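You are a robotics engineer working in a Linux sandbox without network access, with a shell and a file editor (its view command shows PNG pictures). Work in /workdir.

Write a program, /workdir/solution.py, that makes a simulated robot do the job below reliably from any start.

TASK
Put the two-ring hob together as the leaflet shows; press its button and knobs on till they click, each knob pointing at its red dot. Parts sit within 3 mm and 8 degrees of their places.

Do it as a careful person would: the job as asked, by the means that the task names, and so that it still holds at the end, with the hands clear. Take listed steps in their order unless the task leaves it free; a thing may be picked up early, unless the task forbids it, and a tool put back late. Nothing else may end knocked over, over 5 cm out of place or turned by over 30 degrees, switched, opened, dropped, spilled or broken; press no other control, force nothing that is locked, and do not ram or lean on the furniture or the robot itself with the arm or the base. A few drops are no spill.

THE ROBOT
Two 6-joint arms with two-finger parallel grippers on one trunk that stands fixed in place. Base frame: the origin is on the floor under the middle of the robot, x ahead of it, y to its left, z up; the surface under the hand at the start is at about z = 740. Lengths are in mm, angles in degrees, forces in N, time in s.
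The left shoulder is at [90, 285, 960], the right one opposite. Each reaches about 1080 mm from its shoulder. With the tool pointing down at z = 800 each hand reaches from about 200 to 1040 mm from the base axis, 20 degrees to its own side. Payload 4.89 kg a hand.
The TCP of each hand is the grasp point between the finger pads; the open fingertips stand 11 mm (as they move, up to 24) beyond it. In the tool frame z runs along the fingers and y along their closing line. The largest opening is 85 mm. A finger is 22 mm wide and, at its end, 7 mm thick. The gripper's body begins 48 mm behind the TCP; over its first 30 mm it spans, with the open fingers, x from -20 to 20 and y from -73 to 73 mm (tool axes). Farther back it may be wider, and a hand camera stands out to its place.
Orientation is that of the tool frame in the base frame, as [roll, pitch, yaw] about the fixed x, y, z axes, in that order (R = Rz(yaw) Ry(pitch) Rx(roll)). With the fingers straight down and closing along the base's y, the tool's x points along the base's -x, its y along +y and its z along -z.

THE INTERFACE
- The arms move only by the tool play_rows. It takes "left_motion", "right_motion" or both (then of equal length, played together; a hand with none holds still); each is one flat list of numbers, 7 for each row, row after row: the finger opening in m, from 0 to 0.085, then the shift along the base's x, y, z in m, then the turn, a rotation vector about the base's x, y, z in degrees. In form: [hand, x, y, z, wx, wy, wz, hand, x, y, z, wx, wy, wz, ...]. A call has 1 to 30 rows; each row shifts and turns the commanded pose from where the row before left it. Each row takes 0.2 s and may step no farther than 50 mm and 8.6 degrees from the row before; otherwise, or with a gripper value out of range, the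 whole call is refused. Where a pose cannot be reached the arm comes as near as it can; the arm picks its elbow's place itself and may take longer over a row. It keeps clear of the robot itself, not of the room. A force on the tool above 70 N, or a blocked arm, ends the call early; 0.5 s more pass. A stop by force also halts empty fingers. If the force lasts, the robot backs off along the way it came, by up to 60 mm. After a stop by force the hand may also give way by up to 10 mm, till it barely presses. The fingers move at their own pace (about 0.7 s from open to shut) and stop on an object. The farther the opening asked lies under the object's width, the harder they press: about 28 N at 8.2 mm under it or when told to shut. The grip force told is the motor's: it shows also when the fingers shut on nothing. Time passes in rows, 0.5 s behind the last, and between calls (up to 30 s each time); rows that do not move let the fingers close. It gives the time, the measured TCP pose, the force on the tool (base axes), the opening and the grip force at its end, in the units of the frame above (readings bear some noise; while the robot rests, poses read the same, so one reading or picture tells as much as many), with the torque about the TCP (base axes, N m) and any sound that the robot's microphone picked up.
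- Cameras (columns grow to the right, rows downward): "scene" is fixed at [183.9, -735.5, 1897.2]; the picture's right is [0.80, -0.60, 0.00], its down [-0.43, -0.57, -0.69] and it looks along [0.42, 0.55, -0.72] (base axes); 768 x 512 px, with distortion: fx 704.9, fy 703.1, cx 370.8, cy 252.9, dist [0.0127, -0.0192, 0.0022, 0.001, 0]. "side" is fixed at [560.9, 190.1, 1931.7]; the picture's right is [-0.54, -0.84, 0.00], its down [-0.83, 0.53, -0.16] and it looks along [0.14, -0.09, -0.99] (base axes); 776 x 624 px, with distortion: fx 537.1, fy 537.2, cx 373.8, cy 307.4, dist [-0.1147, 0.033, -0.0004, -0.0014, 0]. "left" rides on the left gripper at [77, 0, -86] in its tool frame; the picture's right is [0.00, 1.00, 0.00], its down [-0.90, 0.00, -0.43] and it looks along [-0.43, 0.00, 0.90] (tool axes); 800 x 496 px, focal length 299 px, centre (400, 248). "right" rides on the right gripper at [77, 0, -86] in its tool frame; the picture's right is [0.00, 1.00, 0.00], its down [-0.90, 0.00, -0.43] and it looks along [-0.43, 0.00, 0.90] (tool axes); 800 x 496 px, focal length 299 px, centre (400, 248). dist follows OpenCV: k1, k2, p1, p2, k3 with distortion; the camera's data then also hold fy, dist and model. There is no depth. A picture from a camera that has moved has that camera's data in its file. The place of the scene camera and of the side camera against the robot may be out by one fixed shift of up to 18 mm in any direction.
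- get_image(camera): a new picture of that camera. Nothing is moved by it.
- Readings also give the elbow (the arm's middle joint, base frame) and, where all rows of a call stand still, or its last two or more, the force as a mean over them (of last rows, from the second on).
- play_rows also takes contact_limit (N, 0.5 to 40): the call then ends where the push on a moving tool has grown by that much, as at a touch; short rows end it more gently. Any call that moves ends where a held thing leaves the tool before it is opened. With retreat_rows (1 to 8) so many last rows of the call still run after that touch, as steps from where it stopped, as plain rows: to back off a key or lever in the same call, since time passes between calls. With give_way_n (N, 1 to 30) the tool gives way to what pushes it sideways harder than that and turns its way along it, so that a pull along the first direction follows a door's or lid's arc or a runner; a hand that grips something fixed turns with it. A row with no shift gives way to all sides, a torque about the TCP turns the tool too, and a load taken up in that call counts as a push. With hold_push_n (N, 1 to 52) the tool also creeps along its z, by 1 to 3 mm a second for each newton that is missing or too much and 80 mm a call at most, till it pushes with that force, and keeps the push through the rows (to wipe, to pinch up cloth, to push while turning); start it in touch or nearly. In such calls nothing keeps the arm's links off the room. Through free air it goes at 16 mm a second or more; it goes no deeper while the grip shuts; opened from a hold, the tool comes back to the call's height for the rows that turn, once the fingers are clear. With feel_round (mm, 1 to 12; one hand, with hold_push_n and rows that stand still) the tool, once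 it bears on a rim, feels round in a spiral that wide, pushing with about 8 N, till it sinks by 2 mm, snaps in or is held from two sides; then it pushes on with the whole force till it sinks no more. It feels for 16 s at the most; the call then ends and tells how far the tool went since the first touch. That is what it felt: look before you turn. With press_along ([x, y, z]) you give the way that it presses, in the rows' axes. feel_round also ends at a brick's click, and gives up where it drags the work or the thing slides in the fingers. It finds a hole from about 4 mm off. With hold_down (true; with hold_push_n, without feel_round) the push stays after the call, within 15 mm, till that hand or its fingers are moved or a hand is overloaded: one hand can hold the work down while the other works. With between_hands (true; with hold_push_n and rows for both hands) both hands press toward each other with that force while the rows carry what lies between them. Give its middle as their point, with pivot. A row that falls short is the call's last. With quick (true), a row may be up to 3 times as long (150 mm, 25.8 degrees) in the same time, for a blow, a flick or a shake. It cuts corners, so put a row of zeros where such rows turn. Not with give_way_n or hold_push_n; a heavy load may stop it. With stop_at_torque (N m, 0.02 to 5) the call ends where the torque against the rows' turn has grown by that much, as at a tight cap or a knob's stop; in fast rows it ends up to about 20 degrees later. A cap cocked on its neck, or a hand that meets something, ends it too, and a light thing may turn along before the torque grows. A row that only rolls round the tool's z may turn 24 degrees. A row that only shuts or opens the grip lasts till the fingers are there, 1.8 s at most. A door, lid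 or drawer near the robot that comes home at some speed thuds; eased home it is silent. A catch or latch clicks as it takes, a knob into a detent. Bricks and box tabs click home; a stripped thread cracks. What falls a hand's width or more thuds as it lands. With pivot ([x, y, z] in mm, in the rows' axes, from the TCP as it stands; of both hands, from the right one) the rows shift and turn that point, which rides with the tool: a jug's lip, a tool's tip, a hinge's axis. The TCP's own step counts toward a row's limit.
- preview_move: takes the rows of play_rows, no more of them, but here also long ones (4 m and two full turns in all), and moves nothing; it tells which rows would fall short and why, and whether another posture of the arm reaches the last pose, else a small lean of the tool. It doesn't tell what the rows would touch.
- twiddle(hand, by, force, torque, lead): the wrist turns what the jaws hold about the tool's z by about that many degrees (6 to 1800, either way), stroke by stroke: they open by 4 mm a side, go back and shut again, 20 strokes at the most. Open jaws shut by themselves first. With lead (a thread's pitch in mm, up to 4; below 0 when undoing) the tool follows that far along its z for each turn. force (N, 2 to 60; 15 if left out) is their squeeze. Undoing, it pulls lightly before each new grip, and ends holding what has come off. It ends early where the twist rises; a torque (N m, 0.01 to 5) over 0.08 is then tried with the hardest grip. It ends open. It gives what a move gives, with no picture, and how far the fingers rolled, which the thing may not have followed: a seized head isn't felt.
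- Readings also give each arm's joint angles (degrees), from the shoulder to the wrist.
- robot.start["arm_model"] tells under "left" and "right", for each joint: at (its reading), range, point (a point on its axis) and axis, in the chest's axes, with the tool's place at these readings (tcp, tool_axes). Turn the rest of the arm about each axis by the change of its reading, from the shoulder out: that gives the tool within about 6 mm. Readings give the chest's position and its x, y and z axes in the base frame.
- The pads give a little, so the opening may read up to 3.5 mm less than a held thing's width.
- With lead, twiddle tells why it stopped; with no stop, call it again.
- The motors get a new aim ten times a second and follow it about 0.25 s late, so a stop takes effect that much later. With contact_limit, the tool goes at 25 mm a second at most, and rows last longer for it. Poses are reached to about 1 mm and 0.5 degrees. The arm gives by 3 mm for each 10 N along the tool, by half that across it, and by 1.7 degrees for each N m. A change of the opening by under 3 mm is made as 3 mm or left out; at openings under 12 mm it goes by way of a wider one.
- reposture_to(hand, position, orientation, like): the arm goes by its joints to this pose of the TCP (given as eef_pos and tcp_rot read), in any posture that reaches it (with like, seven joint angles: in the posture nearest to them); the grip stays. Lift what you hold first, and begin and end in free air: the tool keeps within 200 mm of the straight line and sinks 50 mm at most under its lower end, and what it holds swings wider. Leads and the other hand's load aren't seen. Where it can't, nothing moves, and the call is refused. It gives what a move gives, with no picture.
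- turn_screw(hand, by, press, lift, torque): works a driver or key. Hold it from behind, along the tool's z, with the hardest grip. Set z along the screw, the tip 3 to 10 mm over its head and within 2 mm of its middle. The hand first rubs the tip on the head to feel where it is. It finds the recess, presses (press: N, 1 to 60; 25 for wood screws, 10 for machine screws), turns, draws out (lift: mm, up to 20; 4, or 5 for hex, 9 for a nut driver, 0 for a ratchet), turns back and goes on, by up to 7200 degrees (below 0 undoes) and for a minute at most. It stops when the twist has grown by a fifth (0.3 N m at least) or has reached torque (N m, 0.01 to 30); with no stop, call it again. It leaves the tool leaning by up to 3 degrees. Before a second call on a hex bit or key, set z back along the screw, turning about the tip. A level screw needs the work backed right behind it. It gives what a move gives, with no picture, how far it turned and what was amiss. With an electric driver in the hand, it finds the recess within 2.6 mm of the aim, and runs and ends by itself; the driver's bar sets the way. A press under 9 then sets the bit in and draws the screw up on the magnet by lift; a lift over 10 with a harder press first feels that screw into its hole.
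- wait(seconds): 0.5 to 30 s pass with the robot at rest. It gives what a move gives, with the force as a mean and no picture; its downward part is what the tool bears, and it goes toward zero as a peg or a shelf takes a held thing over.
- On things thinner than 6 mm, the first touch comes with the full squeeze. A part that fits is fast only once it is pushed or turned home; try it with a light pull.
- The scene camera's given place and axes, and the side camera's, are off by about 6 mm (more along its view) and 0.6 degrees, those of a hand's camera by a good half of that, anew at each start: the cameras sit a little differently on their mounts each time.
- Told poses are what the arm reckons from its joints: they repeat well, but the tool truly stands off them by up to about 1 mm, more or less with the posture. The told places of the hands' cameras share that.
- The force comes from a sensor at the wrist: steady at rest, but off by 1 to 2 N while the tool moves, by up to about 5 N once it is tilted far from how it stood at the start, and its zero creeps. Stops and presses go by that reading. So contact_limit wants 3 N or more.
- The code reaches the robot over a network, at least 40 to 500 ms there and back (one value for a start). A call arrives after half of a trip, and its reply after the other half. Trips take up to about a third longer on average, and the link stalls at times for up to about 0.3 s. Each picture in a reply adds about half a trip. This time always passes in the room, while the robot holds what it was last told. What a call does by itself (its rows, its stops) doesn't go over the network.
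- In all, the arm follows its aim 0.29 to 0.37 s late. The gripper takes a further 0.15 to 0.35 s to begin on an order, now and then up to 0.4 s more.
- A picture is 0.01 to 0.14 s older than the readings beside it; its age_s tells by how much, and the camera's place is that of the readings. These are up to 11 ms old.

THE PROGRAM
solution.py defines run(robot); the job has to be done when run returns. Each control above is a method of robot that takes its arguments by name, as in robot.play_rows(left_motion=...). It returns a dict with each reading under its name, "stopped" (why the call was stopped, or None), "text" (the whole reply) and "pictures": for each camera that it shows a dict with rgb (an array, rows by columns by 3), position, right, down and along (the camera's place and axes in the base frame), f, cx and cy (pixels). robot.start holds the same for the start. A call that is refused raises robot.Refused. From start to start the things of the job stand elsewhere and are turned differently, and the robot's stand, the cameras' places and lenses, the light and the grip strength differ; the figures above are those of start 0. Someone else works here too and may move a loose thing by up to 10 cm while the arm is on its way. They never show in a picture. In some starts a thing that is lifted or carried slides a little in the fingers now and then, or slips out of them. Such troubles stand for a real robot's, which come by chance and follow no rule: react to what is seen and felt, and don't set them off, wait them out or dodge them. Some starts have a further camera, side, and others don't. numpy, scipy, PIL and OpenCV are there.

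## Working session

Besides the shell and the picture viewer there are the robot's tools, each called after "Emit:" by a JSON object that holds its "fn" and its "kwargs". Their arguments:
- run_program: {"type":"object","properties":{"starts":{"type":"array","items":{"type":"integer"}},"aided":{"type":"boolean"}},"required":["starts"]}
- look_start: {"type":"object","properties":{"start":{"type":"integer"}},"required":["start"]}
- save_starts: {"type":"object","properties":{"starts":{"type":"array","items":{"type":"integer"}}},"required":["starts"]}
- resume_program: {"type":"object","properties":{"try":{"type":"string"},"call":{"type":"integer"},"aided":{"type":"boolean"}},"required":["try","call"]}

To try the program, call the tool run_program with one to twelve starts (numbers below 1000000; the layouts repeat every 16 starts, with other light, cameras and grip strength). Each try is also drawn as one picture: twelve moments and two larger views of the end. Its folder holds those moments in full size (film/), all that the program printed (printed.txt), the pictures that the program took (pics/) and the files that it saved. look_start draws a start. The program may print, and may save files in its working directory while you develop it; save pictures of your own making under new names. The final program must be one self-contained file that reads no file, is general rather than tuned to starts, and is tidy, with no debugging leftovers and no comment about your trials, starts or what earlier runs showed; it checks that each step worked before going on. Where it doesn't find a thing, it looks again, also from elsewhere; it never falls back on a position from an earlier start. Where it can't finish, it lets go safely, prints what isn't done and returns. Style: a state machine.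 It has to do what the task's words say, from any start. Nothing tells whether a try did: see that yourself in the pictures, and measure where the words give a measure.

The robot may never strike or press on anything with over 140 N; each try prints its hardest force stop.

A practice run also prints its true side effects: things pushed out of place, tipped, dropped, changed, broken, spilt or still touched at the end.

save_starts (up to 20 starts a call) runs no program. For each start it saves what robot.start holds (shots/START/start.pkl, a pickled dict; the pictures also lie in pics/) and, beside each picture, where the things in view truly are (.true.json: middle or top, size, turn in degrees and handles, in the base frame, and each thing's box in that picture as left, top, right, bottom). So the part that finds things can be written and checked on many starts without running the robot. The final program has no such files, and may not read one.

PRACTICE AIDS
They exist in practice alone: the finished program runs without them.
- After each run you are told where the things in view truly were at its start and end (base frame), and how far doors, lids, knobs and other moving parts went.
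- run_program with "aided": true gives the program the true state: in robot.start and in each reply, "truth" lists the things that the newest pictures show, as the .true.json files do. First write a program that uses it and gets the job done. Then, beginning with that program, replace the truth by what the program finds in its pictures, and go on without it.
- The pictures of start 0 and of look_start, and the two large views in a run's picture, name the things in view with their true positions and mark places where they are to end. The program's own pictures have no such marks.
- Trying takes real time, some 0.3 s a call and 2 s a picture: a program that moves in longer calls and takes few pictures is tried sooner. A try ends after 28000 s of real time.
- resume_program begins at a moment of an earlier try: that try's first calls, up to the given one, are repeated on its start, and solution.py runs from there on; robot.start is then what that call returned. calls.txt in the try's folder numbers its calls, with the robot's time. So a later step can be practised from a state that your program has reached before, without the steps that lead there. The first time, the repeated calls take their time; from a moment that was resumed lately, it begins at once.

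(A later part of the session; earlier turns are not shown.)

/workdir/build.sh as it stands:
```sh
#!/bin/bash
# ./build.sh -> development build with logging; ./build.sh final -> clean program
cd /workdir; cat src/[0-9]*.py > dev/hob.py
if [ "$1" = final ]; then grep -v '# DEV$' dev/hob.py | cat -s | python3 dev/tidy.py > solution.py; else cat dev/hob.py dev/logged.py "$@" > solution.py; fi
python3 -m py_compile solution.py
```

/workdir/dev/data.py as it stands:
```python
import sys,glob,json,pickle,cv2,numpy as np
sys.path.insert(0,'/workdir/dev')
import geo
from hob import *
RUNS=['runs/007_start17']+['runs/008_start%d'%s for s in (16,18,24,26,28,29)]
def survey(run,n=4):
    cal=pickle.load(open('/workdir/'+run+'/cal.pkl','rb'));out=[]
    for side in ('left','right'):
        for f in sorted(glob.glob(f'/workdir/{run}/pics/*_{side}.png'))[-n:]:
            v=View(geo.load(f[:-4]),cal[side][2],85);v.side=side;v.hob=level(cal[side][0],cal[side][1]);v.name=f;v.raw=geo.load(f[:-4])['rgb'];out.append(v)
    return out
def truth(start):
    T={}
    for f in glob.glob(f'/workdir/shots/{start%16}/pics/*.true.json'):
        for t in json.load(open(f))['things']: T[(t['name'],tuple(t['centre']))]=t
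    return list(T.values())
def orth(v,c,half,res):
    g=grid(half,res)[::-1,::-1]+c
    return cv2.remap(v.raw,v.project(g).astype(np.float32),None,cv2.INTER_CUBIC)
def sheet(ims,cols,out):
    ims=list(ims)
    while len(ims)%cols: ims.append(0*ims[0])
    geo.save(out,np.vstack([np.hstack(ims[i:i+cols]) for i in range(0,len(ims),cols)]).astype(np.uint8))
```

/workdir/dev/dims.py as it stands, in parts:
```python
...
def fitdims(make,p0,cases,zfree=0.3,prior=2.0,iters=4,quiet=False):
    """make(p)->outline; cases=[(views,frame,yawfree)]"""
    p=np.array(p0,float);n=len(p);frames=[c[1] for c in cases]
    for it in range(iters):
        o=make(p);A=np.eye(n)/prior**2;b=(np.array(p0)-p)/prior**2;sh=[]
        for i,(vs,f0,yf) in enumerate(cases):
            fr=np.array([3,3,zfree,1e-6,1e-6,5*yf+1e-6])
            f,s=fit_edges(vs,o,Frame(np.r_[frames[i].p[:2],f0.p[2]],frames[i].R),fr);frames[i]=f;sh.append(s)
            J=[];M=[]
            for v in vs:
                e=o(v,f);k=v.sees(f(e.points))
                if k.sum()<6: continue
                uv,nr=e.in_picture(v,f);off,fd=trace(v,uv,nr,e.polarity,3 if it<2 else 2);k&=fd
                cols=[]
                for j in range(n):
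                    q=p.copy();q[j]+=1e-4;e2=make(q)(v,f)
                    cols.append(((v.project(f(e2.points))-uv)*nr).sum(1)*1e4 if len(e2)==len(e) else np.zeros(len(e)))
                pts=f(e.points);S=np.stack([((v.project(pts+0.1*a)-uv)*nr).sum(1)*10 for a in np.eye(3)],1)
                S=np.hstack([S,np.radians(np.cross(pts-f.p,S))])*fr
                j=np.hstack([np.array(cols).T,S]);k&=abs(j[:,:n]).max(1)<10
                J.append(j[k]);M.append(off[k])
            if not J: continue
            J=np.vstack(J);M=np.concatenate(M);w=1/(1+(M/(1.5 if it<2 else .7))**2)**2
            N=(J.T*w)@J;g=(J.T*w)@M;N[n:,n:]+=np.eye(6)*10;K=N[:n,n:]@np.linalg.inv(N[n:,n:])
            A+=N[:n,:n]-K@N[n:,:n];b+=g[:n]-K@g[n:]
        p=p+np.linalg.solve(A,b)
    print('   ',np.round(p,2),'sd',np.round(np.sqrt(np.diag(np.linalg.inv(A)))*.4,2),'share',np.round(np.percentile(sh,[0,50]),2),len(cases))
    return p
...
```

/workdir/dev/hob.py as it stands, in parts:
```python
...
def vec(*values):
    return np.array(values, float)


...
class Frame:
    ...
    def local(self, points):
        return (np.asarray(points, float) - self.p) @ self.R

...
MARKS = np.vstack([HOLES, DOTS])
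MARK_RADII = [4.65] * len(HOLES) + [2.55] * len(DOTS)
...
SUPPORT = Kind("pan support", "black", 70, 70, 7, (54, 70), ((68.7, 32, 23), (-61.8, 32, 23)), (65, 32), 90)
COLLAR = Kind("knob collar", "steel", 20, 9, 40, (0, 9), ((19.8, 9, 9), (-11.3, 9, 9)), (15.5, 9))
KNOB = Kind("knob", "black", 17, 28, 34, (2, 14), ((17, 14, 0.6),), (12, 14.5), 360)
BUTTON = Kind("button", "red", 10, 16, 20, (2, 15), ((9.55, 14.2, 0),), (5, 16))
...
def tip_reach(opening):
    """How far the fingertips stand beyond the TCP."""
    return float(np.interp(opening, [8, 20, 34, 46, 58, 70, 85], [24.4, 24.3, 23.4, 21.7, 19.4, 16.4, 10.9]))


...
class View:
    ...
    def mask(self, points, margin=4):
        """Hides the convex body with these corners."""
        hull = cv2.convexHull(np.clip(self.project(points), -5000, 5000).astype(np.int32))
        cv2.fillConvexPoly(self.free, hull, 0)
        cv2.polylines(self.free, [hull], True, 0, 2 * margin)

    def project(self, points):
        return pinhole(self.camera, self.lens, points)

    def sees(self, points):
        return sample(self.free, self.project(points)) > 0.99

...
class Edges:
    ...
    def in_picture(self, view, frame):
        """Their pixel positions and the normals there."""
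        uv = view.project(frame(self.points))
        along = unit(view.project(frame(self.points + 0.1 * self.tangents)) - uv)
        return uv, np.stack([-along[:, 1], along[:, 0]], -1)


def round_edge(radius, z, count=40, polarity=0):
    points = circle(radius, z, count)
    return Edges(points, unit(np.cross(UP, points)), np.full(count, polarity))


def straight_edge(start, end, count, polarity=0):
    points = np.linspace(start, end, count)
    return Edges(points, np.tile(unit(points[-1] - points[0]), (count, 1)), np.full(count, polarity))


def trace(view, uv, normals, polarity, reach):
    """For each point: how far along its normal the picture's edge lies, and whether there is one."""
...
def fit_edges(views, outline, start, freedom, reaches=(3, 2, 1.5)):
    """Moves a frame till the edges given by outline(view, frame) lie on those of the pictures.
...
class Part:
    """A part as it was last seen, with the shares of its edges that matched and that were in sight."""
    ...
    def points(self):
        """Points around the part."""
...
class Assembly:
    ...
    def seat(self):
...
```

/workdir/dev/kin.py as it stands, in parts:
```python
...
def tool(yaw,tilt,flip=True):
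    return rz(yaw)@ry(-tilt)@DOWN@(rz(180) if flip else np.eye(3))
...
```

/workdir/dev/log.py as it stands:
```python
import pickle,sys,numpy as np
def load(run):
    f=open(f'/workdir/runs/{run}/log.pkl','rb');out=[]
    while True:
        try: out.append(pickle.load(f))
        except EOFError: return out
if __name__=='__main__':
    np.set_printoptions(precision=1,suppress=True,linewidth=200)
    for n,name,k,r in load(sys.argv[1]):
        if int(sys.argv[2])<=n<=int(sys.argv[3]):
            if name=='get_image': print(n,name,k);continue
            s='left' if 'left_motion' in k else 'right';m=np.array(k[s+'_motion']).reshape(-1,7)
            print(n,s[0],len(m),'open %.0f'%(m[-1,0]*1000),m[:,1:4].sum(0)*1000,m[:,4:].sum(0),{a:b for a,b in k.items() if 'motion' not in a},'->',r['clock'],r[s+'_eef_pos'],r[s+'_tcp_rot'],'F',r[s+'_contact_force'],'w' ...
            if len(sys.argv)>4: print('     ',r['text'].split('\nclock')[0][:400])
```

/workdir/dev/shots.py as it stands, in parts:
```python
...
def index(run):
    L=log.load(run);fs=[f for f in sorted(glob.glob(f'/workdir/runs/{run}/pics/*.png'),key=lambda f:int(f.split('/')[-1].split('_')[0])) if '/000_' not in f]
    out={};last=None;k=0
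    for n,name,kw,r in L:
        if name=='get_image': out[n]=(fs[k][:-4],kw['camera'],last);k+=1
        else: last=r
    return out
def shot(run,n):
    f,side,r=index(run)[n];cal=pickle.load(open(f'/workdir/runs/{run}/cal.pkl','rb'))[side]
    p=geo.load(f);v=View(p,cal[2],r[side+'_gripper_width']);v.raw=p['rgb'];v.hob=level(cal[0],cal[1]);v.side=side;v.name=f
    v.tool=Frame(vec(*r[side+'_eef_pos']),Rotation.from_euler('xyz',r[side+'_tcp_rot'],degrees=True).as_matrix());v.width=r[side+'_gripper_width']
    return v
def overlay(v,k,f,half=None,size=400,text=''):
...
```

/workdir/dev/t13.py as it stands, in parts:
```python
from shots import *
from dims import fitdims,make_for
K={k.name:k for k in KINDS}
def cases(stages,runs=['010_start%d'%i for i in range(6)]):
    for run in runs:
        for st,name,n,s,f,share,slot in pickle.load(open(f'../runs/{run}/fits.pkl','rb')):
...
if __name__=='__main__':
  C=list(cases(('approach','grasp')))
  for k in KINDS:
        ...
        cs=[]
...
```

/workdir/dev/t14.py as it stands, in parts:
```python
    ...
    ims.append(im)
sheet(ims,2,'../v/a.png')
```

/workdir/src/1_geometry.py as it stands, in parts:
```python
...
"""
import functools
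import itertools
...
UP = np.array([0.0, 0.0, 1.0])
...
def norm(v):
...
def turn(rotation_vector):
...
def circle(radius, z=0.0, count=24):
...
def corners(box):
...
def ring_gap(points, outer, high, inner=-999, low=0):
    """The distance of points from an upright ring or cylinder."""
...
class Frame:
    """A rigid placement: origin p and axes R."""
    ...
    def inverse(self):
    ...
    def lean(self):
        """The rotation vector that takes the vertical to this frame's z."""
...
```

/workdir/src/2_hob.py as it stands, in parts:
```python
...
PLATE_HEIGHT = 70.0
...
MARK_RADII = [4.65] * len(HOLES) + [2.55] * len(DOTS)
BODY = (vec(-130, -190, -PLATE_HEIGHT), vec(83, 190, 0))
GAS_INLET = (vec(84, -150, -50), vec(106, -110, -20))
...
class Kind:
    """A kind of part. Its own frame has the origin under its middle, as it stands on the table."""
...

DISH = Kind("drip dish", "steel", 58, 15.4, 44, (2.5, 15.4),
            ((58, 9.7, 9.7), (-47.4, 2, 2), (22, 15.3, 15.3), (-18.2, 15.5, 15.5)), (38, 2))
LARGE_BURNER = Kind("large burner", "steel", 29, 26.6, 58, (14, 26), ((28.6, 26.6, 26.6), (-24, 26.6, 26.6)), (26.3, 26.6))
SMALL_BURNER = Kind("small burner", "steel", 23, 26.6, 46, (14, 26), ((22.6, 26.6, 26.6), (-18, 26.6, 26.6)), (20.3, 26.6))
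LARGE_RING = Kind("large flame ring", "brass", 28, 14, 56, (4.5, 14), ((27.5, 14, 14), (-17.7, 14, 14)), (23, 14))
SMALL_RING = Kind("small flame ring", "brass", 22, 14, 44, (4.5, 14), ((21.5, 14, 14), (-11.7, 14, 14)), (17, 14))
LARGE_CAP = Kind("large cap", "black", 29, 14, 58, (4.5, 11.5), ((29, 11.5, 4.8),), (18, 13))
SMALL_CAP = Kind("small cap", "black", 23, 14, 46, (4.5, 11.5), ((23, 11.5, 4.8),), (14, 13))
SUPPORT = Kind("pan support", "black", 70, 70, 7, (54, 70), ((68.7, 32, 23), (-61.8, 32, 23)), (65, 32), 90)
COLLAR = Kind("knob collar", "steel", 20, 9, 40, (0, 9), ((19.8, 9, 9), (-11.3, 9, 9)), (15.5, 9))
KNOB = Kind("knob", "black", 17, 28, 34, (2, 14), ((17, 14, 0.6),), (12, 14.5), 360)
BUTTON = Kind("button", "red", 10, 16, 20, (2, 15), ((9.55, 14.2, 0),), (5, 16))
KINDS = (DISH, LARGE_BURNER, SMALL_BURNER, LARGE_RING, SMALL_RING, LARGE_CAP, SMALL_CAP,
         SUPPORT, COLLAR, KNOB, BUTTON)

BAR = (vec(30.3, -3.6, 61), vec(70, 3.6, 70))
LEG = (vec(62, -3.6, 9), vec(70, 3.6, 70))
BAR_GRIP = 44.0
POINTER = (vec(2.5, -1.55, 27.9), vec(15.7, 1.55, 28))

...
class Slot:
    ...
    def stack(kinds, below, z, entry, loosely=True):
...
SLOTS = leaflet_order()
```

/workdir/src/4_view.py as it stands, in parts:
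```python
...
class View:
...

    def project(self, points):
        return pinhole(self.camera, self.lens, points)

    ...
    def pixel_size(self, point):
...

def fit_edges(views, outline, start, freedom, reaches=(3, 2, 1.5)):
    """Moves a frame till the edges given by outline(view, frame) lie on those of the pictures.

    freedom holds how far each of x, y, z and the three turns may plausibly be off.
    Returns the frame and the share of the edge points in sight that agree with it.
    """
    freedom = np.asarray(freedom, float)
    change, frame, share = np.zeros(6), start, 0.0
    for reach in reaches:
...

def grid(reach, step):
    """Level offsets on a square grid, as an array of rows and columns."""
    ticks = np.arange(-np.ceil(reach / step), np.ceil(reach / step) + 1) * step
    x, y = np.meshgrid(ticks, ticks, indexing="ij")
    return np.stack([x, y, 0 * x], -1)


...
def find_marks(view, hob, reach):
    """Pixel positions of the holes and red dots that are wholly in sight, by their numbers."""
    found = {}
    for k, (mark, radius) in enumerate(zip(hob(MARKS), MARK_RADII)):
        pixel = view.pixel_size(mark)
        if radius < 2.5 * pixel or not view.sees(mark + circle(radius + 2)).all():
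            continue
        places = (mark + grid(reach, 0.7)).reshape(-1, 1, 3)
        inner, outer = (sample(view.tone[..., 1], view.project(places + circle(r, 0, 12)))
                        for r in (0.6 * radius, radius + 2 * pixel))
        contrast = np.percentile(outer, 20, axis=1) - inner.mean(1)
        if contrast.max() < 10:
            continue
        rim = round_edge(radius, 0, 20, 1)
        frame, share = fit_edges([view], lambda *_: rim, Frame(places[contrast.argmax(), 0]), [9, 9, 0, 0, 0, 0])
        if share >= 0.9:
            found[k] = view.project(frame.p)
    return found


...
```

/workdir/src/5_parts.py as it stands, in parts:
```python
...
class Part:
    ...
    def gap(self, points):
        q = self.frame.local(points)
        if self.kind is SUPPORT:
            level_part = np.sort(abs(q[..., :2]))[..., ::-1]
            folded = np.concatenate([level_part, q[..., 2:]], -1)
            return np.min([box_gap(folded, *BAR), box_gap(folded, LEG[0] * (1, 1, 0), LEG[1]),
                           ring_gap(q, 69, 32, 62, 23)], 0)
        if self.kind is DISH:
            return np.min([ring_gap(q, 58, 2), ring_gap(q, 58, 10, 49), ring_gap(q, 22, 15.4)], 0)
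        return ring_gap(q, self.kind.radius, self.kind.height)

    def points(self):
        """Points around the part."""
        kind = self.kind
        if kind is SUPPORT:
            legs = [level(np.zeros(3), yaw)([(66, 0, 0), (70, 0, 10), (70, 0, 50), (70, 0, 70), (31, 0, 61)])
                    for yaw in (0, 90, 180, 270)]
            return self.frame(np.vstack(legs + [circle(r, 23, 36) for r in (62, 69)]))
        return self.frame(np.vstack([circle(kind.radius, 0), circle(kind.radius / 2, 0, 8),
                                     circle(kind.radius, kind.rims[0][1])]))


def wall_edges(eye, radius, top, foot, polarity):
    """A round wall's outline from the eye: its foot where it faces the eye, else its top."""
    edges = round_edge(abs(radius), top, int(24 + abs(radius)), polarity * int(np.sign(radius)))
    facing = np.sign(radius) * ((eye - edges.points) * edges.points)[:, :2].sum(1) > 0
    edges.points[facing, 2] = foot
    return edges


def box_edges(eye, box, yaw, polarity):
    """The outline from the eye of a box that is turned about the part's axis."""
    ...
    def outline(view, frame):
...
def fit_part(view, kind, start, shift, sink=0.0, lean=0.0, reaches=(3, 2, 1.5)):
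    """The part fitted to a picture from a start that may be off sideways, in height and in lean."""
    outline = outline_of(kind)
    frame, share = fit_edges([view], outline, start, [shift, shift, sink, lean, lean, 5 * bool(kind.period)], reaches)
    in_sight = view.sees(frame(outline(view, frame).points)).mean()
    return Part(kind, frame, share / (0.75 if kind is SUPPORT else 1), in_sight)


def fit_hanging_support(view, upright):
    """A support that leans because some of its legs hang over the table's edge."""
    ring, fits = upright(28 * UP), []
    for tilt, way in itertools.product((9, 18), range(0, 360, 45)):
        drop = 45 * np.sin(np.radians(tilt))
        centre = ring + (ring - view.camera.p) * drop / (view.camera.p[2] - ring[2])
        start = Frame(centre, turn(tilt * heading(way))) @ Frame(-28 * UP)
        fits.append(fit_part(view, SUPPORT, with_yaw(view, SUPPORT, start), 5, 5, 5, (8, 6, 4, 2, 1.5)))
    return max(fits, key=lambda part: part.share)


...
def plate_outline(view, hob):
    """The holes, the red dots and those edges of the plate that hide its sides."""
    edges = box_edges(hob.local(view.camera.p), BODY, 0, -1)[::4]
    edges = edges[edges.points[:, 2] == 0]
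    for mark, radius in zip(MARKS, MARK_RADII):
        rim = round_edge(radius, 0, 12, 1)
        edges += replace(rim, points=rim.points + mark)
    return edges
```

View /workdir/v/a.png

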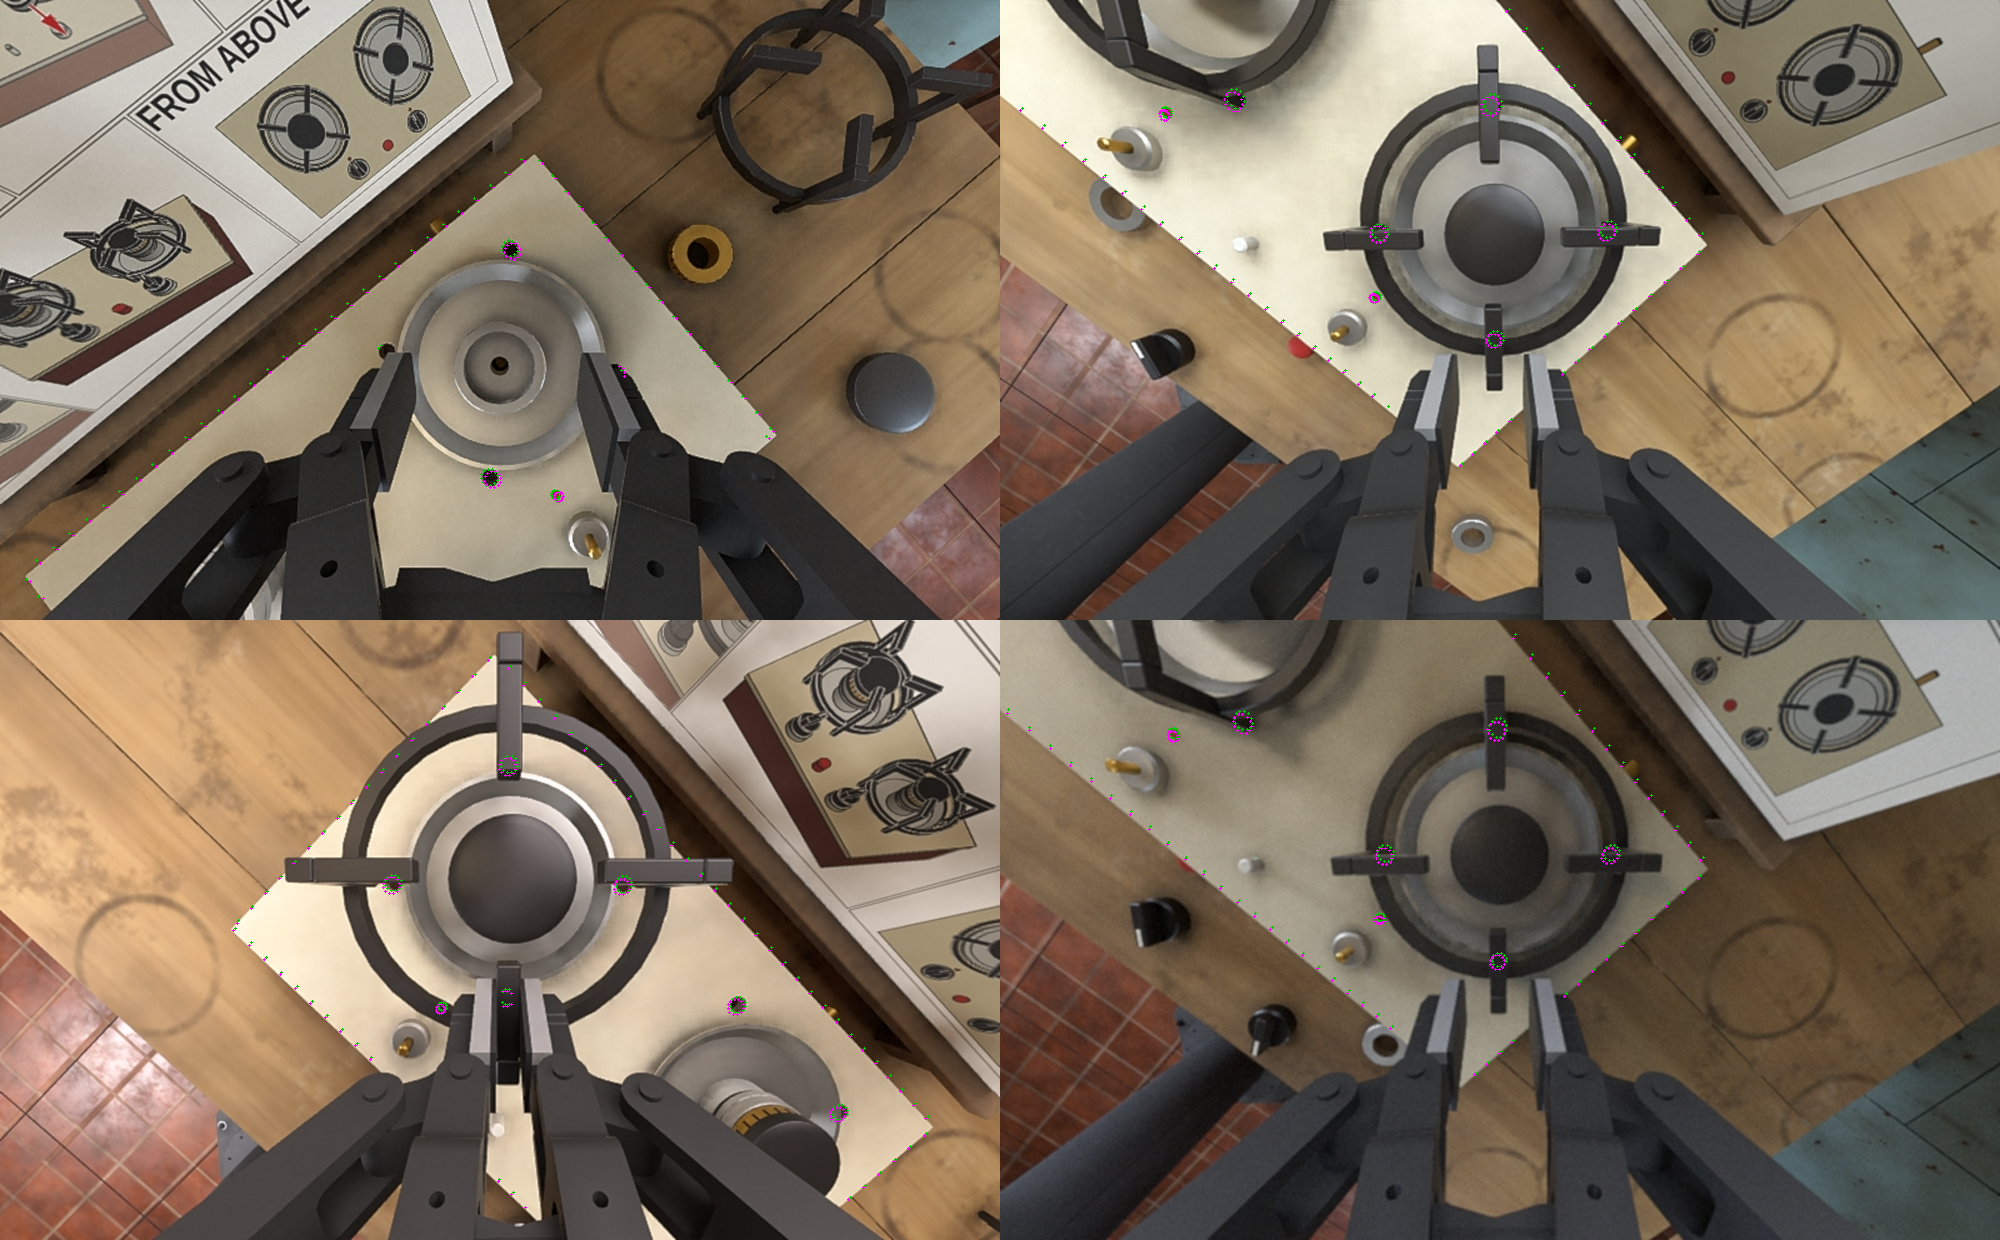

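```bash
cd /workdir/dev && cat > t15.py <<'E'
from shots import *
from t13 import cases
import collections
D=collections.defaultdict(list)
def marks(view,hob):
    E=[replace(r,points=r.points+m) for m,r in ((m,round_edge(rad,0,12,1)) for m,rad in zip(MARKS,MARK_RADII))];return sum(E[1:],E[0])
for run,st,k,n,s,f,share,slot in cases(('align','release')):
    if slot is None or k in(SUPPORT,): continue
    v=shot(run,n);v.mask(Part(k,f).points())
    if k in (COLLAR,KNOB,BUTTON): continue
    h,sh=fit_edges([v],marks,v.hob,[1.2,1.2,.5,0,0,.1],(5,3,1.5))
    if sh<.6: continue
    eye=h.local(v.camera.p)
    for name,a,b,nrm,hid in (('front',(-130,-170,0),(-130,170,0),(-1,0,0),eye[0]>-130),('back',(83,170,0),(83,-170,0),(1,0,0),eye[0]<83),('left',(-120,190,0),(70,190,0),(0,1,0),eye[1]<190),('right',(70,-190,0),(-120,-190,0),(0,-1,0),eye[1]>-190)):
        e=straight_edge(vec(*a),vec(*b),60);e=e[v.sees(h(e.points))]
        if len(e)<15: continue
        uv,nr=e.in_picture(v,h);off,fd=trace(v,uv,nr,e.polarity,6)
        sl=((v.project(h(e.points+.1*vec(*nrm)))-uv)*nr).sum(1)*10
        D[name,bool(hid)].append(np.median((off/sl)[fd]))
for k,v in D.items(): print(k,len(v),np.percentile(v,[10,50,90]))
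E
python3 t15.py
```

```text
('front', True) 81 [2.64 2.85 3.05]
('back', True) 96 [-2.11 -1.98 -1.77]
('left', True) 45 [-0.27 -0.04  0.34]
('right', True) 44 [-0.45 -0.04  0.1 ]
```

```bash
cd /workdir/dev && python3 - <<'E'
import log,numpy as np
np.set_printoptions(precision=1,suppress=True,linewidth=200)
for run,a,b in (('010_start1',144,154),('010_start4',113,123),('010_start2',313,321)):
  for n,name,k,r in log.load(run):
    if a<=n<=b and name!='get_image':
        s='left' if 'left_motion' in k else 'right';m=np.array(k[s+'_motion']).reshape(-1,7)
        print(n,m[:,1:4].sum(0)*1000,m[:,4:].sum(0),r[s+'_joint angles'],r[s+'_eef_pos'])
  print()
E
```

```text
144 [  0.    0.6 -14.3] [-0.3 -0.1  0.1] [20.2, 73.9, 0.0, 19.6, 120.1, 80.7, 162.4] [934.7, -86.9, 885.1]
146 [-1.8 -0.5  0. ] [ 0.7 -0.3 -0. ] [20.5, 73.0, 0.0, 21.6, 121.5, 81.3, 162.4] [932.4, -87.6, 885.3]
147 [  0.5   0.2 -11. ] [ 0.2  0.2 -0.1] [20.5, 74.1, 0.0, 20.5, 120.9, 81.7, 162.3] [932.4, -87.6, 874.2]
148 [ 0.5  0.2 -0.9] [-0.3 -0.3 -0. ] [20.4, 73.8, 0.0, 21.8, 122.4, 81.3, 162.3] [933.7, -86.9, 872.8]
149 [-0.8 -0.5  0.5] [ 0.2  0.2 -0.1] [20.4, 73.4, 0.0, 22.4, 122.7, 81.3, 162.3] [932.4, -87.3, 874.0]
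150 [ 0.5 -0.1 -0.7] [ 0.2  0.2 -0.1] [20.5, 74.2, 0.0, 20.5, 120.9, 81.4, 161.7] [932.7, -87.1, 872.7]
151 [ 0.2 -0.3  0.6] [-0.4 -0.4  0.5] [20.5, 73.9, 0.0, 21.3, 122.2, 81.3, 162.4] [933.6, -88.5, 873.5]
152 [ -0.7   1.1 -26.8] [ 0.1  0.1 -0.1] [20.4, 74.0, 0.0, 22.1, 122.9, 81.3, 162.3] [933.2, -87.4, 866.6]
153 [0. 0. 0.] [0. 0. 0.] [20.4, 74.0, 0.0, 22.1, 122.9, 81.3, 162.3] [933.2, -87.4, 866.8]
154 [ 0.  0. 50.] [ 0.1  0.1 -0.1] [20.4, 73.3, 0.0, 16.3, 116.4, 81.3, 162.3] [934.0, -87.6, 917.0]

113 [ 39.  341.4   0. ] [ 0.3 -0.2 20. ] [16.6, 69.3, 0.0, 23.1, 102.2, 71.9, 118.1] [888.3, 45.2, 882.9]
115 [-1.   1.5  0. ] [ 0.3  0.  -0. ] [16.7, 69.0, 0.0, 23.8, 102.6, 71.5, 118.2] [886.8, 47.4, 883.4]
116 [  0.5  -0.7 -11.5] [-0.2 -0.1  0. ] [16.6, 69.2, 0.0, 25.1, 104.1, 71.4, 118.2] [886.7, 46.8, 871.7]
117 [ 0.6 -0.1 -0.8] [-0.2 -0.1  0. ] [16.7, 69.7, 0.0, 24.2, 103.6, 72.0, 118.2] [888.0, 46.9, 870.5]
118 [-0.7 -0.2  0.4] [ 0.3  0.  -0. ] [16.7, 69.4, 0.0, 24.8, 103.9, 72.0, 118.2] [887.0, 46.6, 871.6]
119 [ 0.3  0.1 -0.7] [ 0.3  0.  -0. ] [16.6, 69.3, 0.0, 25.2, 104.2, 71.4, 118.2] [887.0, 46.4, 870.3]
120 [0.3 0.3 0.6] [-0.2 -0.1  0. ] [16.6, 69.6, 0.0, 24.5, 103.8, 71.5, 118.2] [887.7, 46.9, 871.0]
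121 [ -0.4  -0.2 -26.7] [-0.2 -0.1  0. ] [16.7, 69.8, 0.0, 24.9, 104.4, 72.0, 118.2] [887.6, 46.7, 864.5]
122 [0. 0. 0.] [0. 0. 0.] [16.7, 69.8, 0.0, 24.9, 104.4, 72.0, 118.2] [887.6, 46.7, 864.6]
123 [ 0.  0. 50.] [ 0.3  0.  -0. ] [16.6, 69.1, 0.0, 19.2, 98.1, 71.5, 118.2] [887.7, 46.8, 914.7]

314 [-1.2  1.5  0. ] [-1.1 -1.  -0.2] [10.2, 45.7, 0.0, 66.0, 129.5, 77.7, 147.3] [849.9, 89.6, 917.4]
315 [  0.5  -0.1 -21.4] [-0.  -0.3 -0.1] [10.2, 46.9, 0.0, 67.4, 132.5, 77.6, 147.3] [850.1, 89.3, 896.0]
316 [ 0.3  0.2 -1. ] [ 0.1  0.2 -0.2] [10.1, 47.0, 0.0, 67.3, 132.5, 77.6, 147.3] [851.4, 89.6, 895.1]
317 [-1.  -0.1 -0.1] [ 0.1  0.2 -0.2] [10.2, 47.0, 0.0, 67.2, 132.2, 77.8, 147.3] [850.4, 89.0, 895.2]
318 [-0.   0.5 -0.2] [-0.   0.  -0.1] [10.1, 47.0, 0.0, 67.2, 132.0, 77.6, 146.7] [850.4, 90.1, 895.3]
319 [-0.  -0.6 -0.3] [-0.1 -0.1  0.4] [10.3, 47.0, 0.0, 67.3, 132.3, 77.8, 147.4] [850.1, 88.9, 894.7]
320 [  0.3   0.6 -20.2] [-0.1  0.1 -0.2] [10.1, 47.4, 0.0, 68.0, 133.6, 77.5, 147.2] [850.0, 89.6, 886.9]
321 [0. 0. 0.] [0. 0. 0.] [10.1, 47.5, 0.0, 67.5, 132.8, 77.2, 147.2] [850.1, 89.6, 887.1]
```

```bash
cd /workdir && cp -r src src_v1 && python3 - <<'E'
import re
def sub(f,a,b,n=1):
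    s=open(f).read();assert s.count(a)>=1,(f,a);open(f,'w').write(s.replace(a,b) if n==0 else s.replace(a,b,n))
f='src/2_hob.py'
sub(f,"BODY = (vec(-130, -190, -PLATE_HEIGHT), vec(83, 190, 0))","BODY = (vec(-133, -190, -PLATE_HEIGHT), vec(81, 190, 0))")
s=open(f).read()
a=s.index('DISH = Kind');b=s.index('KINDS = ')
s=s[:a]+'''DISH = Kind("drip dish", "steel", 58, 15.4, 44, (2.5, 15.4),
            ((58, 9.5, 9.5), (-47.4, 1.5, 1.5), (22, 15.3, 15.3), (-18.3, 15.4, 15.4)), (38, 2))
LARGE_BURNER = Kind("large burner", "steel", 29, 26.5, 58, (14, 26),
                    ((28.9, 26.1, 26.1), (-24, 26.3, 26.3)), (26.3, 26.5))
SMALL_BURNER = Kind("small burner", "steel", 23, 26.5, 46, (14, 26),
                    ((22.8, 26.3, 26.3), (-18, 26.2, 26.2)), (20.3, 26.5))
LARGE_RING = Kind("large flame ring", "brass", 28, 14, 56, (4.5, 14), ((27.5, 14, 14), (-17.8, 14, 14)), (23, 14))
SMALL_RING = Kind("small flame ring", "brass", 22, 14, 44, (4.5, 14), ((21.5, 14, 14), (-11.8, 14, 14)), (17, 14))
LARGE_CAP = Kind("large cap", "black", 29, 14, 58, (4.5, 11.5), ((28.8, 11.8, 4.6),), (18, 13))
SMALL_CAP = Kind("small cap", "black", 23, 14, 46, (4.5, 11.5), ((22.8, 11.8, 4.6),), (14, 13))
SUPPORT = Kind("pan support", "black", 70, 70, 7, (54, 70), ((69.3, 30, 21.5), (-62.2, 30, 21.5)), (66, 30), 90)
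COLLAR = Kind("knob collar", "steel", 20, 9, 40, (0, 9), ((19.75, 8.9, 8.9), (-11.35, 9, 9)), (15.5, 9))
KNOB = Kind("knob", "black", 17, 28, 34, (2, 14), ((16.95, 14, 0.2),), (12, 14.5), 360)
BUTTON = Kind("button", "red", 10, 16, 20, (2, 15), ((9.8, 14, 0.2),), (5, 16))
'''+s[b:]
s=s.replace("BAR = (vec(30.3, -3.6, 61), vec(70, 3.6, 70))\nLEG = (vec(62, -3.6, 9), vec(70, 3.6, 70))","BAR = (vec(30.2, -3.5, 61), vec(70, 3.5, 70))\nLEG = (vec(62, -3.5, 9), vec(70, 3.5, 70))\nQUARTERS = (0, 90, 180, 270)")
s=s.replace("POINTER = (vec(2.5, -1.55, 27.9), vec(15.7, 1.55, 28))","POINTER = (vec(2.5, -1.45, 27.9), vec(15.6, 1.45, 28))")
open(f,'w').write(s)

f='src/4_view.py'
s=open(f).read()
a=s.index('def fit_edges');b=s.index('def grid')
s=s[:a]+'''def fit_edges(view, outline, start, freedom, reaches=(3, 2, 1.5)):
    """Moves a frame till the edges given by outline(view, frame) lie on those of the picture.

    freedom holds how far each of x, y, z and the three turns may plausibly be off.
    Returns the frame and the share of the edge points in sight that agree with it.
    """
    freedom = np.asarray(freedom, float)
    change, frame = np.zeros(6), start
    for reach in reaches:
        edges = outline(view, frame)
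        edges = edges[view.sees(frame(edges.points))] if len(edges) else edges
        if len(edges) < 6:
            return start, 0.0
        uv, normals = edges.in_picture(view, frame)
        offset, found = trace(view, uv, normals, edges.polarity, reach)
        points = frame(edges.points)
        shifts = np.stack([((view.project(points + 0.1 * e) - uv) * normals).sum(1) * 10 for e in np.eye(3)], 1)
        slope = np.hstack([shifts, np.radians(np.cross(points - frame.p, shifts))])[found]
        miss, scaled = offset[found] + slope @ change, slope * freedom
        for scale in (reach, reach / 2, 0.5, 0.5):
            weighted = scaled.T / (1 + ((miss - slope @ change) / scale) ** 2) ** 2
            change = freedom * np.linalg.solve(weighted @ scaled + np.eye(6), weighted @ miss)
        frame = Frame(start.p + change[:3], turn(change[3:]) @ start.R)
    tolerance = 0.55 + 0.3 / view.pixel_size(frame.p)
    return frame, float(np.sum(abs(miss - slope @ change) < tolerance) / len(edges))


'''+s[b:]
s=s.replace("fit_edges([view], lambda","fit_edges(view, lambda")
s=s.replace('''    def project(self, points):
        return pinhole''','''    def without(self, parts):
        """A copy of the view in which these parts are hidden."""
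        view = copy.copy(self)
        view.free = self.free.copy()
        for part in parts:
            for piece in part.pieces():
                view.mask(piece, 3)
        return view

    def project(self, points):
        return pinhole''')
open(f,'w').write(s)
sub('src/1_geometry.py','import functools','import copy\nimport functools')

f='src/5_parts.py'
sub(f,"fit_edges([view], outline","fit_edges(view, outline")
s=open(f).read()
a=s.index('    def points(self)');b=s.index('def wall_edges')
s=s[:a]+'''    def pieces(self):
        """The corners of convex bodies that together cover the part."""
        kind = self.kind
        if kind is not SUPPORT:
            waist = 10 if kind in (LARGE_BURNER, SMALL_BURNER) else kind.radius
            return [self.frame(np.vstack([circle(waist, 0), circle(kind.radius / 2, kind.height, 8),
                                          circle(kind.radius, kind.band[0]), circle(kind.radius, kind.rims[0][1])]))]
        leg = np.vstack([corners(LEG), vec(66, 0, 0), vec(70, 0, 45)])
        arc = corners(((61, -14, 21), (69.5, 14, 30)))
        return ([self.frame(piece @ turn(yaw * UP)) for piece in (corners(BAR), leg) for yaw in QUARTERS]
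                + [self.frame(arc @ turn(yaw * UP)) for yaw in np.arange(0, 360, 22.5)])

    def points(self):
        return np.vstack(self.pieces())


'''+s[b:]
s=s.replace("for yaw in (0, 90, 180, 270)]","for yaw in QUARTERS]").replace("ring_gap(q, 69, 32, 62, 23)","ring_gap(q, 69.5, 30, 62, 21)")
s=s.replace('''def fit_hanging_support''','''def fit_held(view, kind, tool, held):
    """The part in the fingers, also where it has slid or pivoted between the pads."""
    as_taken = fit_part(view, kind, tool @ held, 1, 1, 2, (5, 3, 1.5))
    if as_taken.share > 0.8:
        return as_taken
    pad = vec(0, 0, tip_reach(kind.width) - 5)
    guesses = [tool @ Frame(pad + (x, 0, z), turn([0, angle, 0])) @ Frame(-pad) @ held
               for angle in (0, -6, 6, -13, 13, -22, 22) for x, z in ((0, 0), (0, 4), (0, 8), (-5, 2), (5, 2))]
    moved = max((fit_part(view, kind, guess, 3, 3, 4, (8, 5, 3, 1.5)) for guess in guesses), key=lambda fit: fit.merit)
    return moved if moved.share > as_taken.share + 0.12 else as_taken


def fit_hanging_support''')
s=s.replace("edges = box_edges(hob.local(view.camera.p), BODY, 0, -1)[::4]","edges = box_edges(hob.local(view.camera.p), BODY, 0, -1)[::3]")
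open(f,'w').write(s)
E
sed -i 's/fit_edges(vs,o,/fit_edges(vs[0],o,/' dev/dims.py; ./build.sh; cd dev; cat t7.py | head -30; cat > t16.py <<'E'
from shots import *
from t13 import cases
import collections
S={s.name:s for s in SLOTS}
D=collections.defaultdict(list);held=None;ims=[]
for run,st,k,n,s,f,share,slot in cases(('approach','grasp','align','release')):
    v=shot(run,n)
    if st=='approach': p=fit_part(v,k,s,3,0 if s.tilt<3 else 2,0 if s.tilt<3 else 2,(6,3,1.5));d=p.frame.p-s.p
    if st=='grasp': p=fit_part(v,k,s,2,.3,.7,(6,3,1.5));held=v.tool.inverse()@p.frame;d=p.frame.p-s.p
    if st=='align': p=fit_held(v,k,v.tool,held);d=v.tool.local(p.frame.p)-held.p;pre=Part(k,p.frame)
    if st in('align','release') and slot:
        sl=S[slot];done=[Part(q.kind,v.hob@q.seat) for q in SLOTS[:SLOTS.index(sl)+(st=='release')]]+[pre]*(st=='align')
        w=v.without(done);h,hs=fit_edges(w,plate_outline,v.hob,[1.2,1.2,.7,0,0,.15],(5,3,1.5));dh=v.hob.local(h.p)
        D['hob',st].append([*dh,h.yaw-v.hob.yaw,hs,0,0])
        if max(abs(dh))>1.3 or hs<.7: print(run,n,slot,'hob',dh,round(hs,2))
    if st=='release':
        if not slot: continue
        p=fit_part(v,k,h@sl.seat,2,.5,1,(6,3,1.5));d=h.local(p.frame.p)-sl.seat.p
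    D[k.name,st].append([*d,*p.frame.lean[:2],p.share,p.in_sight])
    if p.share<.7 or norm(d)>2.2 or p.frame.tilt>2.5:
        print(run,n,slot,st,d,p.frame.lean,round(p.share,2));ims.append(overlay(v,k,p.frame,size=300,text=f'{run[4:]} {n} {st} {p.share:.2f}'))
for key in sorted(D): a=np.array(D[key]);print(key,'mean',a.mean(0)[:5],'sd',a.std(0)[:5],'min',a.min(0)[4:] if key[0]=='hob' else a.min(0)[5:])
sheet(ims[:30],6,'../v/a.png')
E
python3 t16.py
```

```text
from data import *
import time
NAME={'large burner cap':'large cap','small burner cap':'small cap','gas knob':'knob','igniter button':'button'}
def one(r):
    s=int(r.split('start')[1]);T=[t for t in truth(s) if t['name']!='two-ring hob'];t0=time.time();V=survey(r);b=Bench(V[0].hob);n=0;out=[]
    for i,v in enumerate(V):
        b.hob=v.hob;d=v.camera.R@vec(0,-.15,1);c=v.camera.p+d*(b.table-v.camera.p[2])/d[2]
        for p in b.observe(v,c,260):
            n+=1
            near=[t for t in T if NAME.get(t['name'],t['name'])==p.kind.name and norm(vec(*t['centre'][:2])-p.frame(vec(0,0,p.kind.height/2))[:2])<4]
            if not near: out.append(f'FALSE {i} {p.kind.name} {p.frame.p.round()} {p.share:.2f} {p.in_sight:.2f} tilt {p.frame.tilt:.0f}')
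            elif p.kind.period: out.append('%s(%.0f t%.0f s%.2f)'%(p.kind.name[:3],wrap(p.frame.yaw-near[0]['yaw'],p.kind.period),p.frame.tilt,p.share))
    return f'{r} {time.time()-t0:.0f}s seen {n} loose {len(b.loose)} missing {[k.name for k in KINDS if sum(p.kind is k for p in b.loose)!=sum(q.kind is k for q in SLOTS)]} '+' '.join(out)
if __name__=='__main__':
    from multiprocessing import Pool
    for r in Pool(2).imap(one,RUNS): print(r,flush=True)
010_start0 290 right pan support approach [-0.01 -0.48  0.29] [17.53  0.09 -0.  ] 0.75
010_start0 316 right pan support approach [ 0.13 -0.13  0.18] [17.59  0.13 -0.  ] 0.79
010_start0 342 right pan support approach [ 0.02 -0.3   0.28] [17.47  0.09 -0.  ] 0.77
010_start0 370 right pan support approach [ 0.52 -0.17  0.02] [17.62  0.2  -0.  ] 0.81
010_start0 375 right pan support grasp [-1.04  0.06  0.66] [17.63  0.01 -0.  ] 0.75
010_start1 231 large cap release [-0.31 -2.51 -0.23] [-0.09 -0.01  0.  ] 1.0
010_start2 313 left pan support align [-4.94  0.06  1.67] [ 2.53  2.36 -0.  ] 0.81
010_start3 377 right knob approach [-0.63 -0.81  0.  ] [0. 0. 0.] 0.04
010_start4 180 small flame ring approach [1.43 0.24 0.  ] [0. 0. 0.] 0.24
010_start4 182 small flame ring approach [ 0.63 -1.06  0.  ] [0. 0. 0.] 0.09
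010_start4 269 large cap approach [-0.26  0.28  0.  ] [0. 0. 0.] 0.67
010_start4 389 right pan support align [-7.94 -0.36  1.86] [-4.33  3.98  0.  ] 0.78
('button', 'align') mean [-0.14  0.18 -0.09 -0.2  -0.16] sd [0.18 0.25 0.12 0.18 0.19] min [1.   0.55]
('button', 'approach') mean [-0.41 -0.2   0.    0.    0.  ] sd [0.73 0.69 0.   0.   0.  ] min [0.94 1.  ]
('button', 'grasp') mean [-0.09  0.34  0.01 -0.01  0.  ] sd [0.27 0.21 0.03 0.01 0.02] min [0.95 0.55]
('button', 'release') mean [-0.21 -0.34 -0.05  0.07  0.06] sd [0.15 0.13 0.05 0.1  0.08] min [0.94 1.  ]
('drip dish', 'align') mean [-0.16 -0.02  0.1   0.07 -0.17] sd [0.31 0.24 0.24 0.25 0.22] min [0.89 0.74]
('drip dish', 'approach') mean [-0.54 -0.31  0.    0.    0.  ] sd [0.55 0.33 0.   0.   0.  ] min [0.89 0.88]
('drip dish', 'grasp') mean [ 0.16 -0.2  -0.19  0.04 -0.09] sd [0.47 0.37 0.23 0.08 0.07] min [0.92 0.73]
('drip dish', 'release') mean [ 0.26 -0.2  -0.1   0.06 -0.14] sd [0.47 0.33 0.12 0.1  0.1 ] min [0.79 0.88]
('hob', 'align') mean [-0.06 -0.14 -0.04 -0.    0.99] sd [0.26 0.27 0.2  0.02 0.02] min [0.92 0.   0.  ]
('hob', 'release') mean [-0.01 -0.14 -0.   -0.    0.99] sd [0.28 0.29 0.24 0.02 0.02] min [0.87 0.   0.  ]
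('knob', 'align') mean [ 0.04  0.17  0.12 -0.02  0.06] sd [0.38 0.58 0.22 0.38 0.21] min [0.81 0.71]
('knob', 'approach') mean [-0.05 -0.15  0.    0.    0.  ] sd [0.6 0.6 0.  0.  0. ] min [0.04 1.  ]
('knob', 'grasp') mean [ 0.07  0.12 -0.01  0.    0.  ] sd [0.44 0.47 0.03 0.04 0.03] min [0.81 0.71]
('knob', 'release') mean [-0.03  0.02  0.01  0.    0.03] sd [0.26 0.29 0.08 0.12 0.05] min [0.83 1.  ]
('knob collar', 'align') mean [ 0.02  0.11 -0.    0.47 -0.19] sd [0.25 0.18 0.19 0.6  0.61] min [0.77 0.78]
('knob collar', 'approach') mean [-0.27 -0.22  0.    0.    0.  ] sd [0.71 0.47 0.   0.   0.  ] min [0.79 1.  ]
('knob collar', 'grasp') mean [-0.   -0.03  0.    0.04  0.1 ] sd [0.2  0.47 0.04 0.12 0.08] min [0.76 0.78]
('knob collar', 'release') mean [ 0.1   0.31 -0.02 -0.04 -0.03] sd [0.29 0.27 0.09 0.16 0.16] min [0.71 1.  ]
('large burner', 'align') mean [-0.01 -0.04 -0.11  0.05  0.05] sd [0.17 0.19 0.14 0.42 0.19] min [0.73 0.78]
('large burner', 'approach') mean [-0.28 -0.44  0.    0.    0.  ] sd [0.43 0.18 0.   0.   0.  ] min [0.9 1. ]
('large burner', 'grasp') mean [ 0.39  0.25  0.06 -0.04  0.05] sd [0.81 0.66 0.06 0.11 0.21] min [0.82 0.78]
('large burner', 'release') mean [ 0.1  -0.13 -0.01  0.05  0.03] sd [0.3  0.3  0.08 0.1  0.11] min [0.76 1.  ]
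('large cap', 'align') mean [-0.01  0.29  0.31 -0.13 -0.  ] sd [0.2  0.3  0.39 0.36 0.59] min [0.92 0.73]
('large cap', 'approach') mean [-0.45  0.07  0.    0.02  0.12] sd [0.64 0.6  0.   0.06 0.34] min [0.67 1.  ]
('large cap', 'grasp') mean [ 0.13 -0.05 -0.01  0.05 -0.01] sd [0.66 0.4  0.05 0.13 0.11] min [0.9  0.73]
('large cap', 'release') mean [ 0.44 -0.63 -0.07 -0.   -0.02] sd [0.43 0.95 0.1  0.11 0.14] min [0.83 1.  ]
('large flame ring', 'align') mean [ 0.17  0.04 -0.18 -0.43 -0.1 ] sd [0.26 0.32 0.23 0.42 0.38] min [0.88 0.8 ]
('large flame ring', 'approach') mean [-0.81 -0.06  0.    0.    0.  ] sd [0.25 0.22 0.   0.   0.  ] min [0.89 1.  ]
('large flame ring', 'grasp') mean [-0.05  0.08  0.03 -0.   -0.04] sd [0.35 0.21 0.02 0.09 0.12] min [0.74 0.8 ]
('large flame ring', 'release') mean [ 0.13 -0.53 -0.01 -0.03 -0.17] sd [0.55 0.69 0.08 0.16 0.1 ] min [0.9 1. ]
('pan support', 'align') mean [-1.2  -0.06  0.37 -0.13  0.56] sd [2.44 0.25 0.7  1.46 1.23] min [0.76 0.78]
('pan support', 'approach') mean [-0.32 -0.24  0.05  4.71  0.03] sd [0.38 0.23 0.1  7.74 0.1 ] min [0.71 0.9 ]
('pan support', 'grasp') mean [ 0.11 -0.13  0.11  1.69 -0.04] sd [0.46 0.61 0.24 4.81 0.19] min [0.75 0.77]
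('pan support', 'release') mean [-0.06  0.02  0.06  0.26 -0.05] sd [0.64 0.48 0.16 0.15 0.17] min [0.75 0.96]
('small burner', 'align') mean [-0.12 -0.07  0.33 -0.45  0.  ] sd [0.06 0.15 0.26 0.36 0.21] min [0.89 0.81]
('small burner', 'approach') mean [-0.57 -0.01  0.    0.    0.  ] sd [0.28 0.23 0.   0.   0.  ] min [0.93 1.  ]
('small burner', 'grasp') mean [-0.21 -0.06  0.03 -0.04  0.11] sd [0.55 0.32 0.06 0.11 0.07] min [0.9  0.82]
('small burner', 'release') mean [ 0.02  0.12 -0.02 -0.07  0.01] sd [0.1  0.31 0.05 0.05 0.06] min [0.85 1.  ]
('small cap', 'align') mean [-0.09  0.1  -0.02  0.25 -0.11] sd [0.34 0.28 0.14 0.29 0.38] min [0.91 0.7 ]
('small cap', 'approach') mean [-0.34 -0.59  0.   -0.01 -0.11] sd [0.48 0.76 0.   0.03 0.31] min [0.83 1.  ]
('small cap', 'grasp') mean [ 0.24 -0.51 -0.02  0.13 -0.01] sd [0.45 0.42 0.04 0.09 0.07] min [0.88 0.7 ]
('small cap', 'release') mean [ 0.95  0.18 -0.09  0.12  0.02] sd [0.48 0.46 0.08 0.13 0.08] min [0.72 1.  ]
('small flame ring', 'align') mean [ 0.01 -0.11 -0.05  0.42 -0.43] sd [0.21 0.12 0.38 0.39 0.24] min [0.79 0.79]
('small flame ring', 'approach') mean [-0.14 -0.45  0.    0.    0.  ] sd [0.9  0.44 0.   0.   0.  ] min [0.09 1.  ]
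('small flame ring', 'grasp') mean [ 0.37 -0.22 -0.02  0.09 -0.04] sd [0.55 0.57 0.03 0.11 0.07] min [0.91 0.8 ]
('small flame ring', 'release') mean [ 0.45 -0.06 -0.    0.14  0.03] sd [0.38 0.23 0.04 0.07 0.09] min [0.8 1. ]
```

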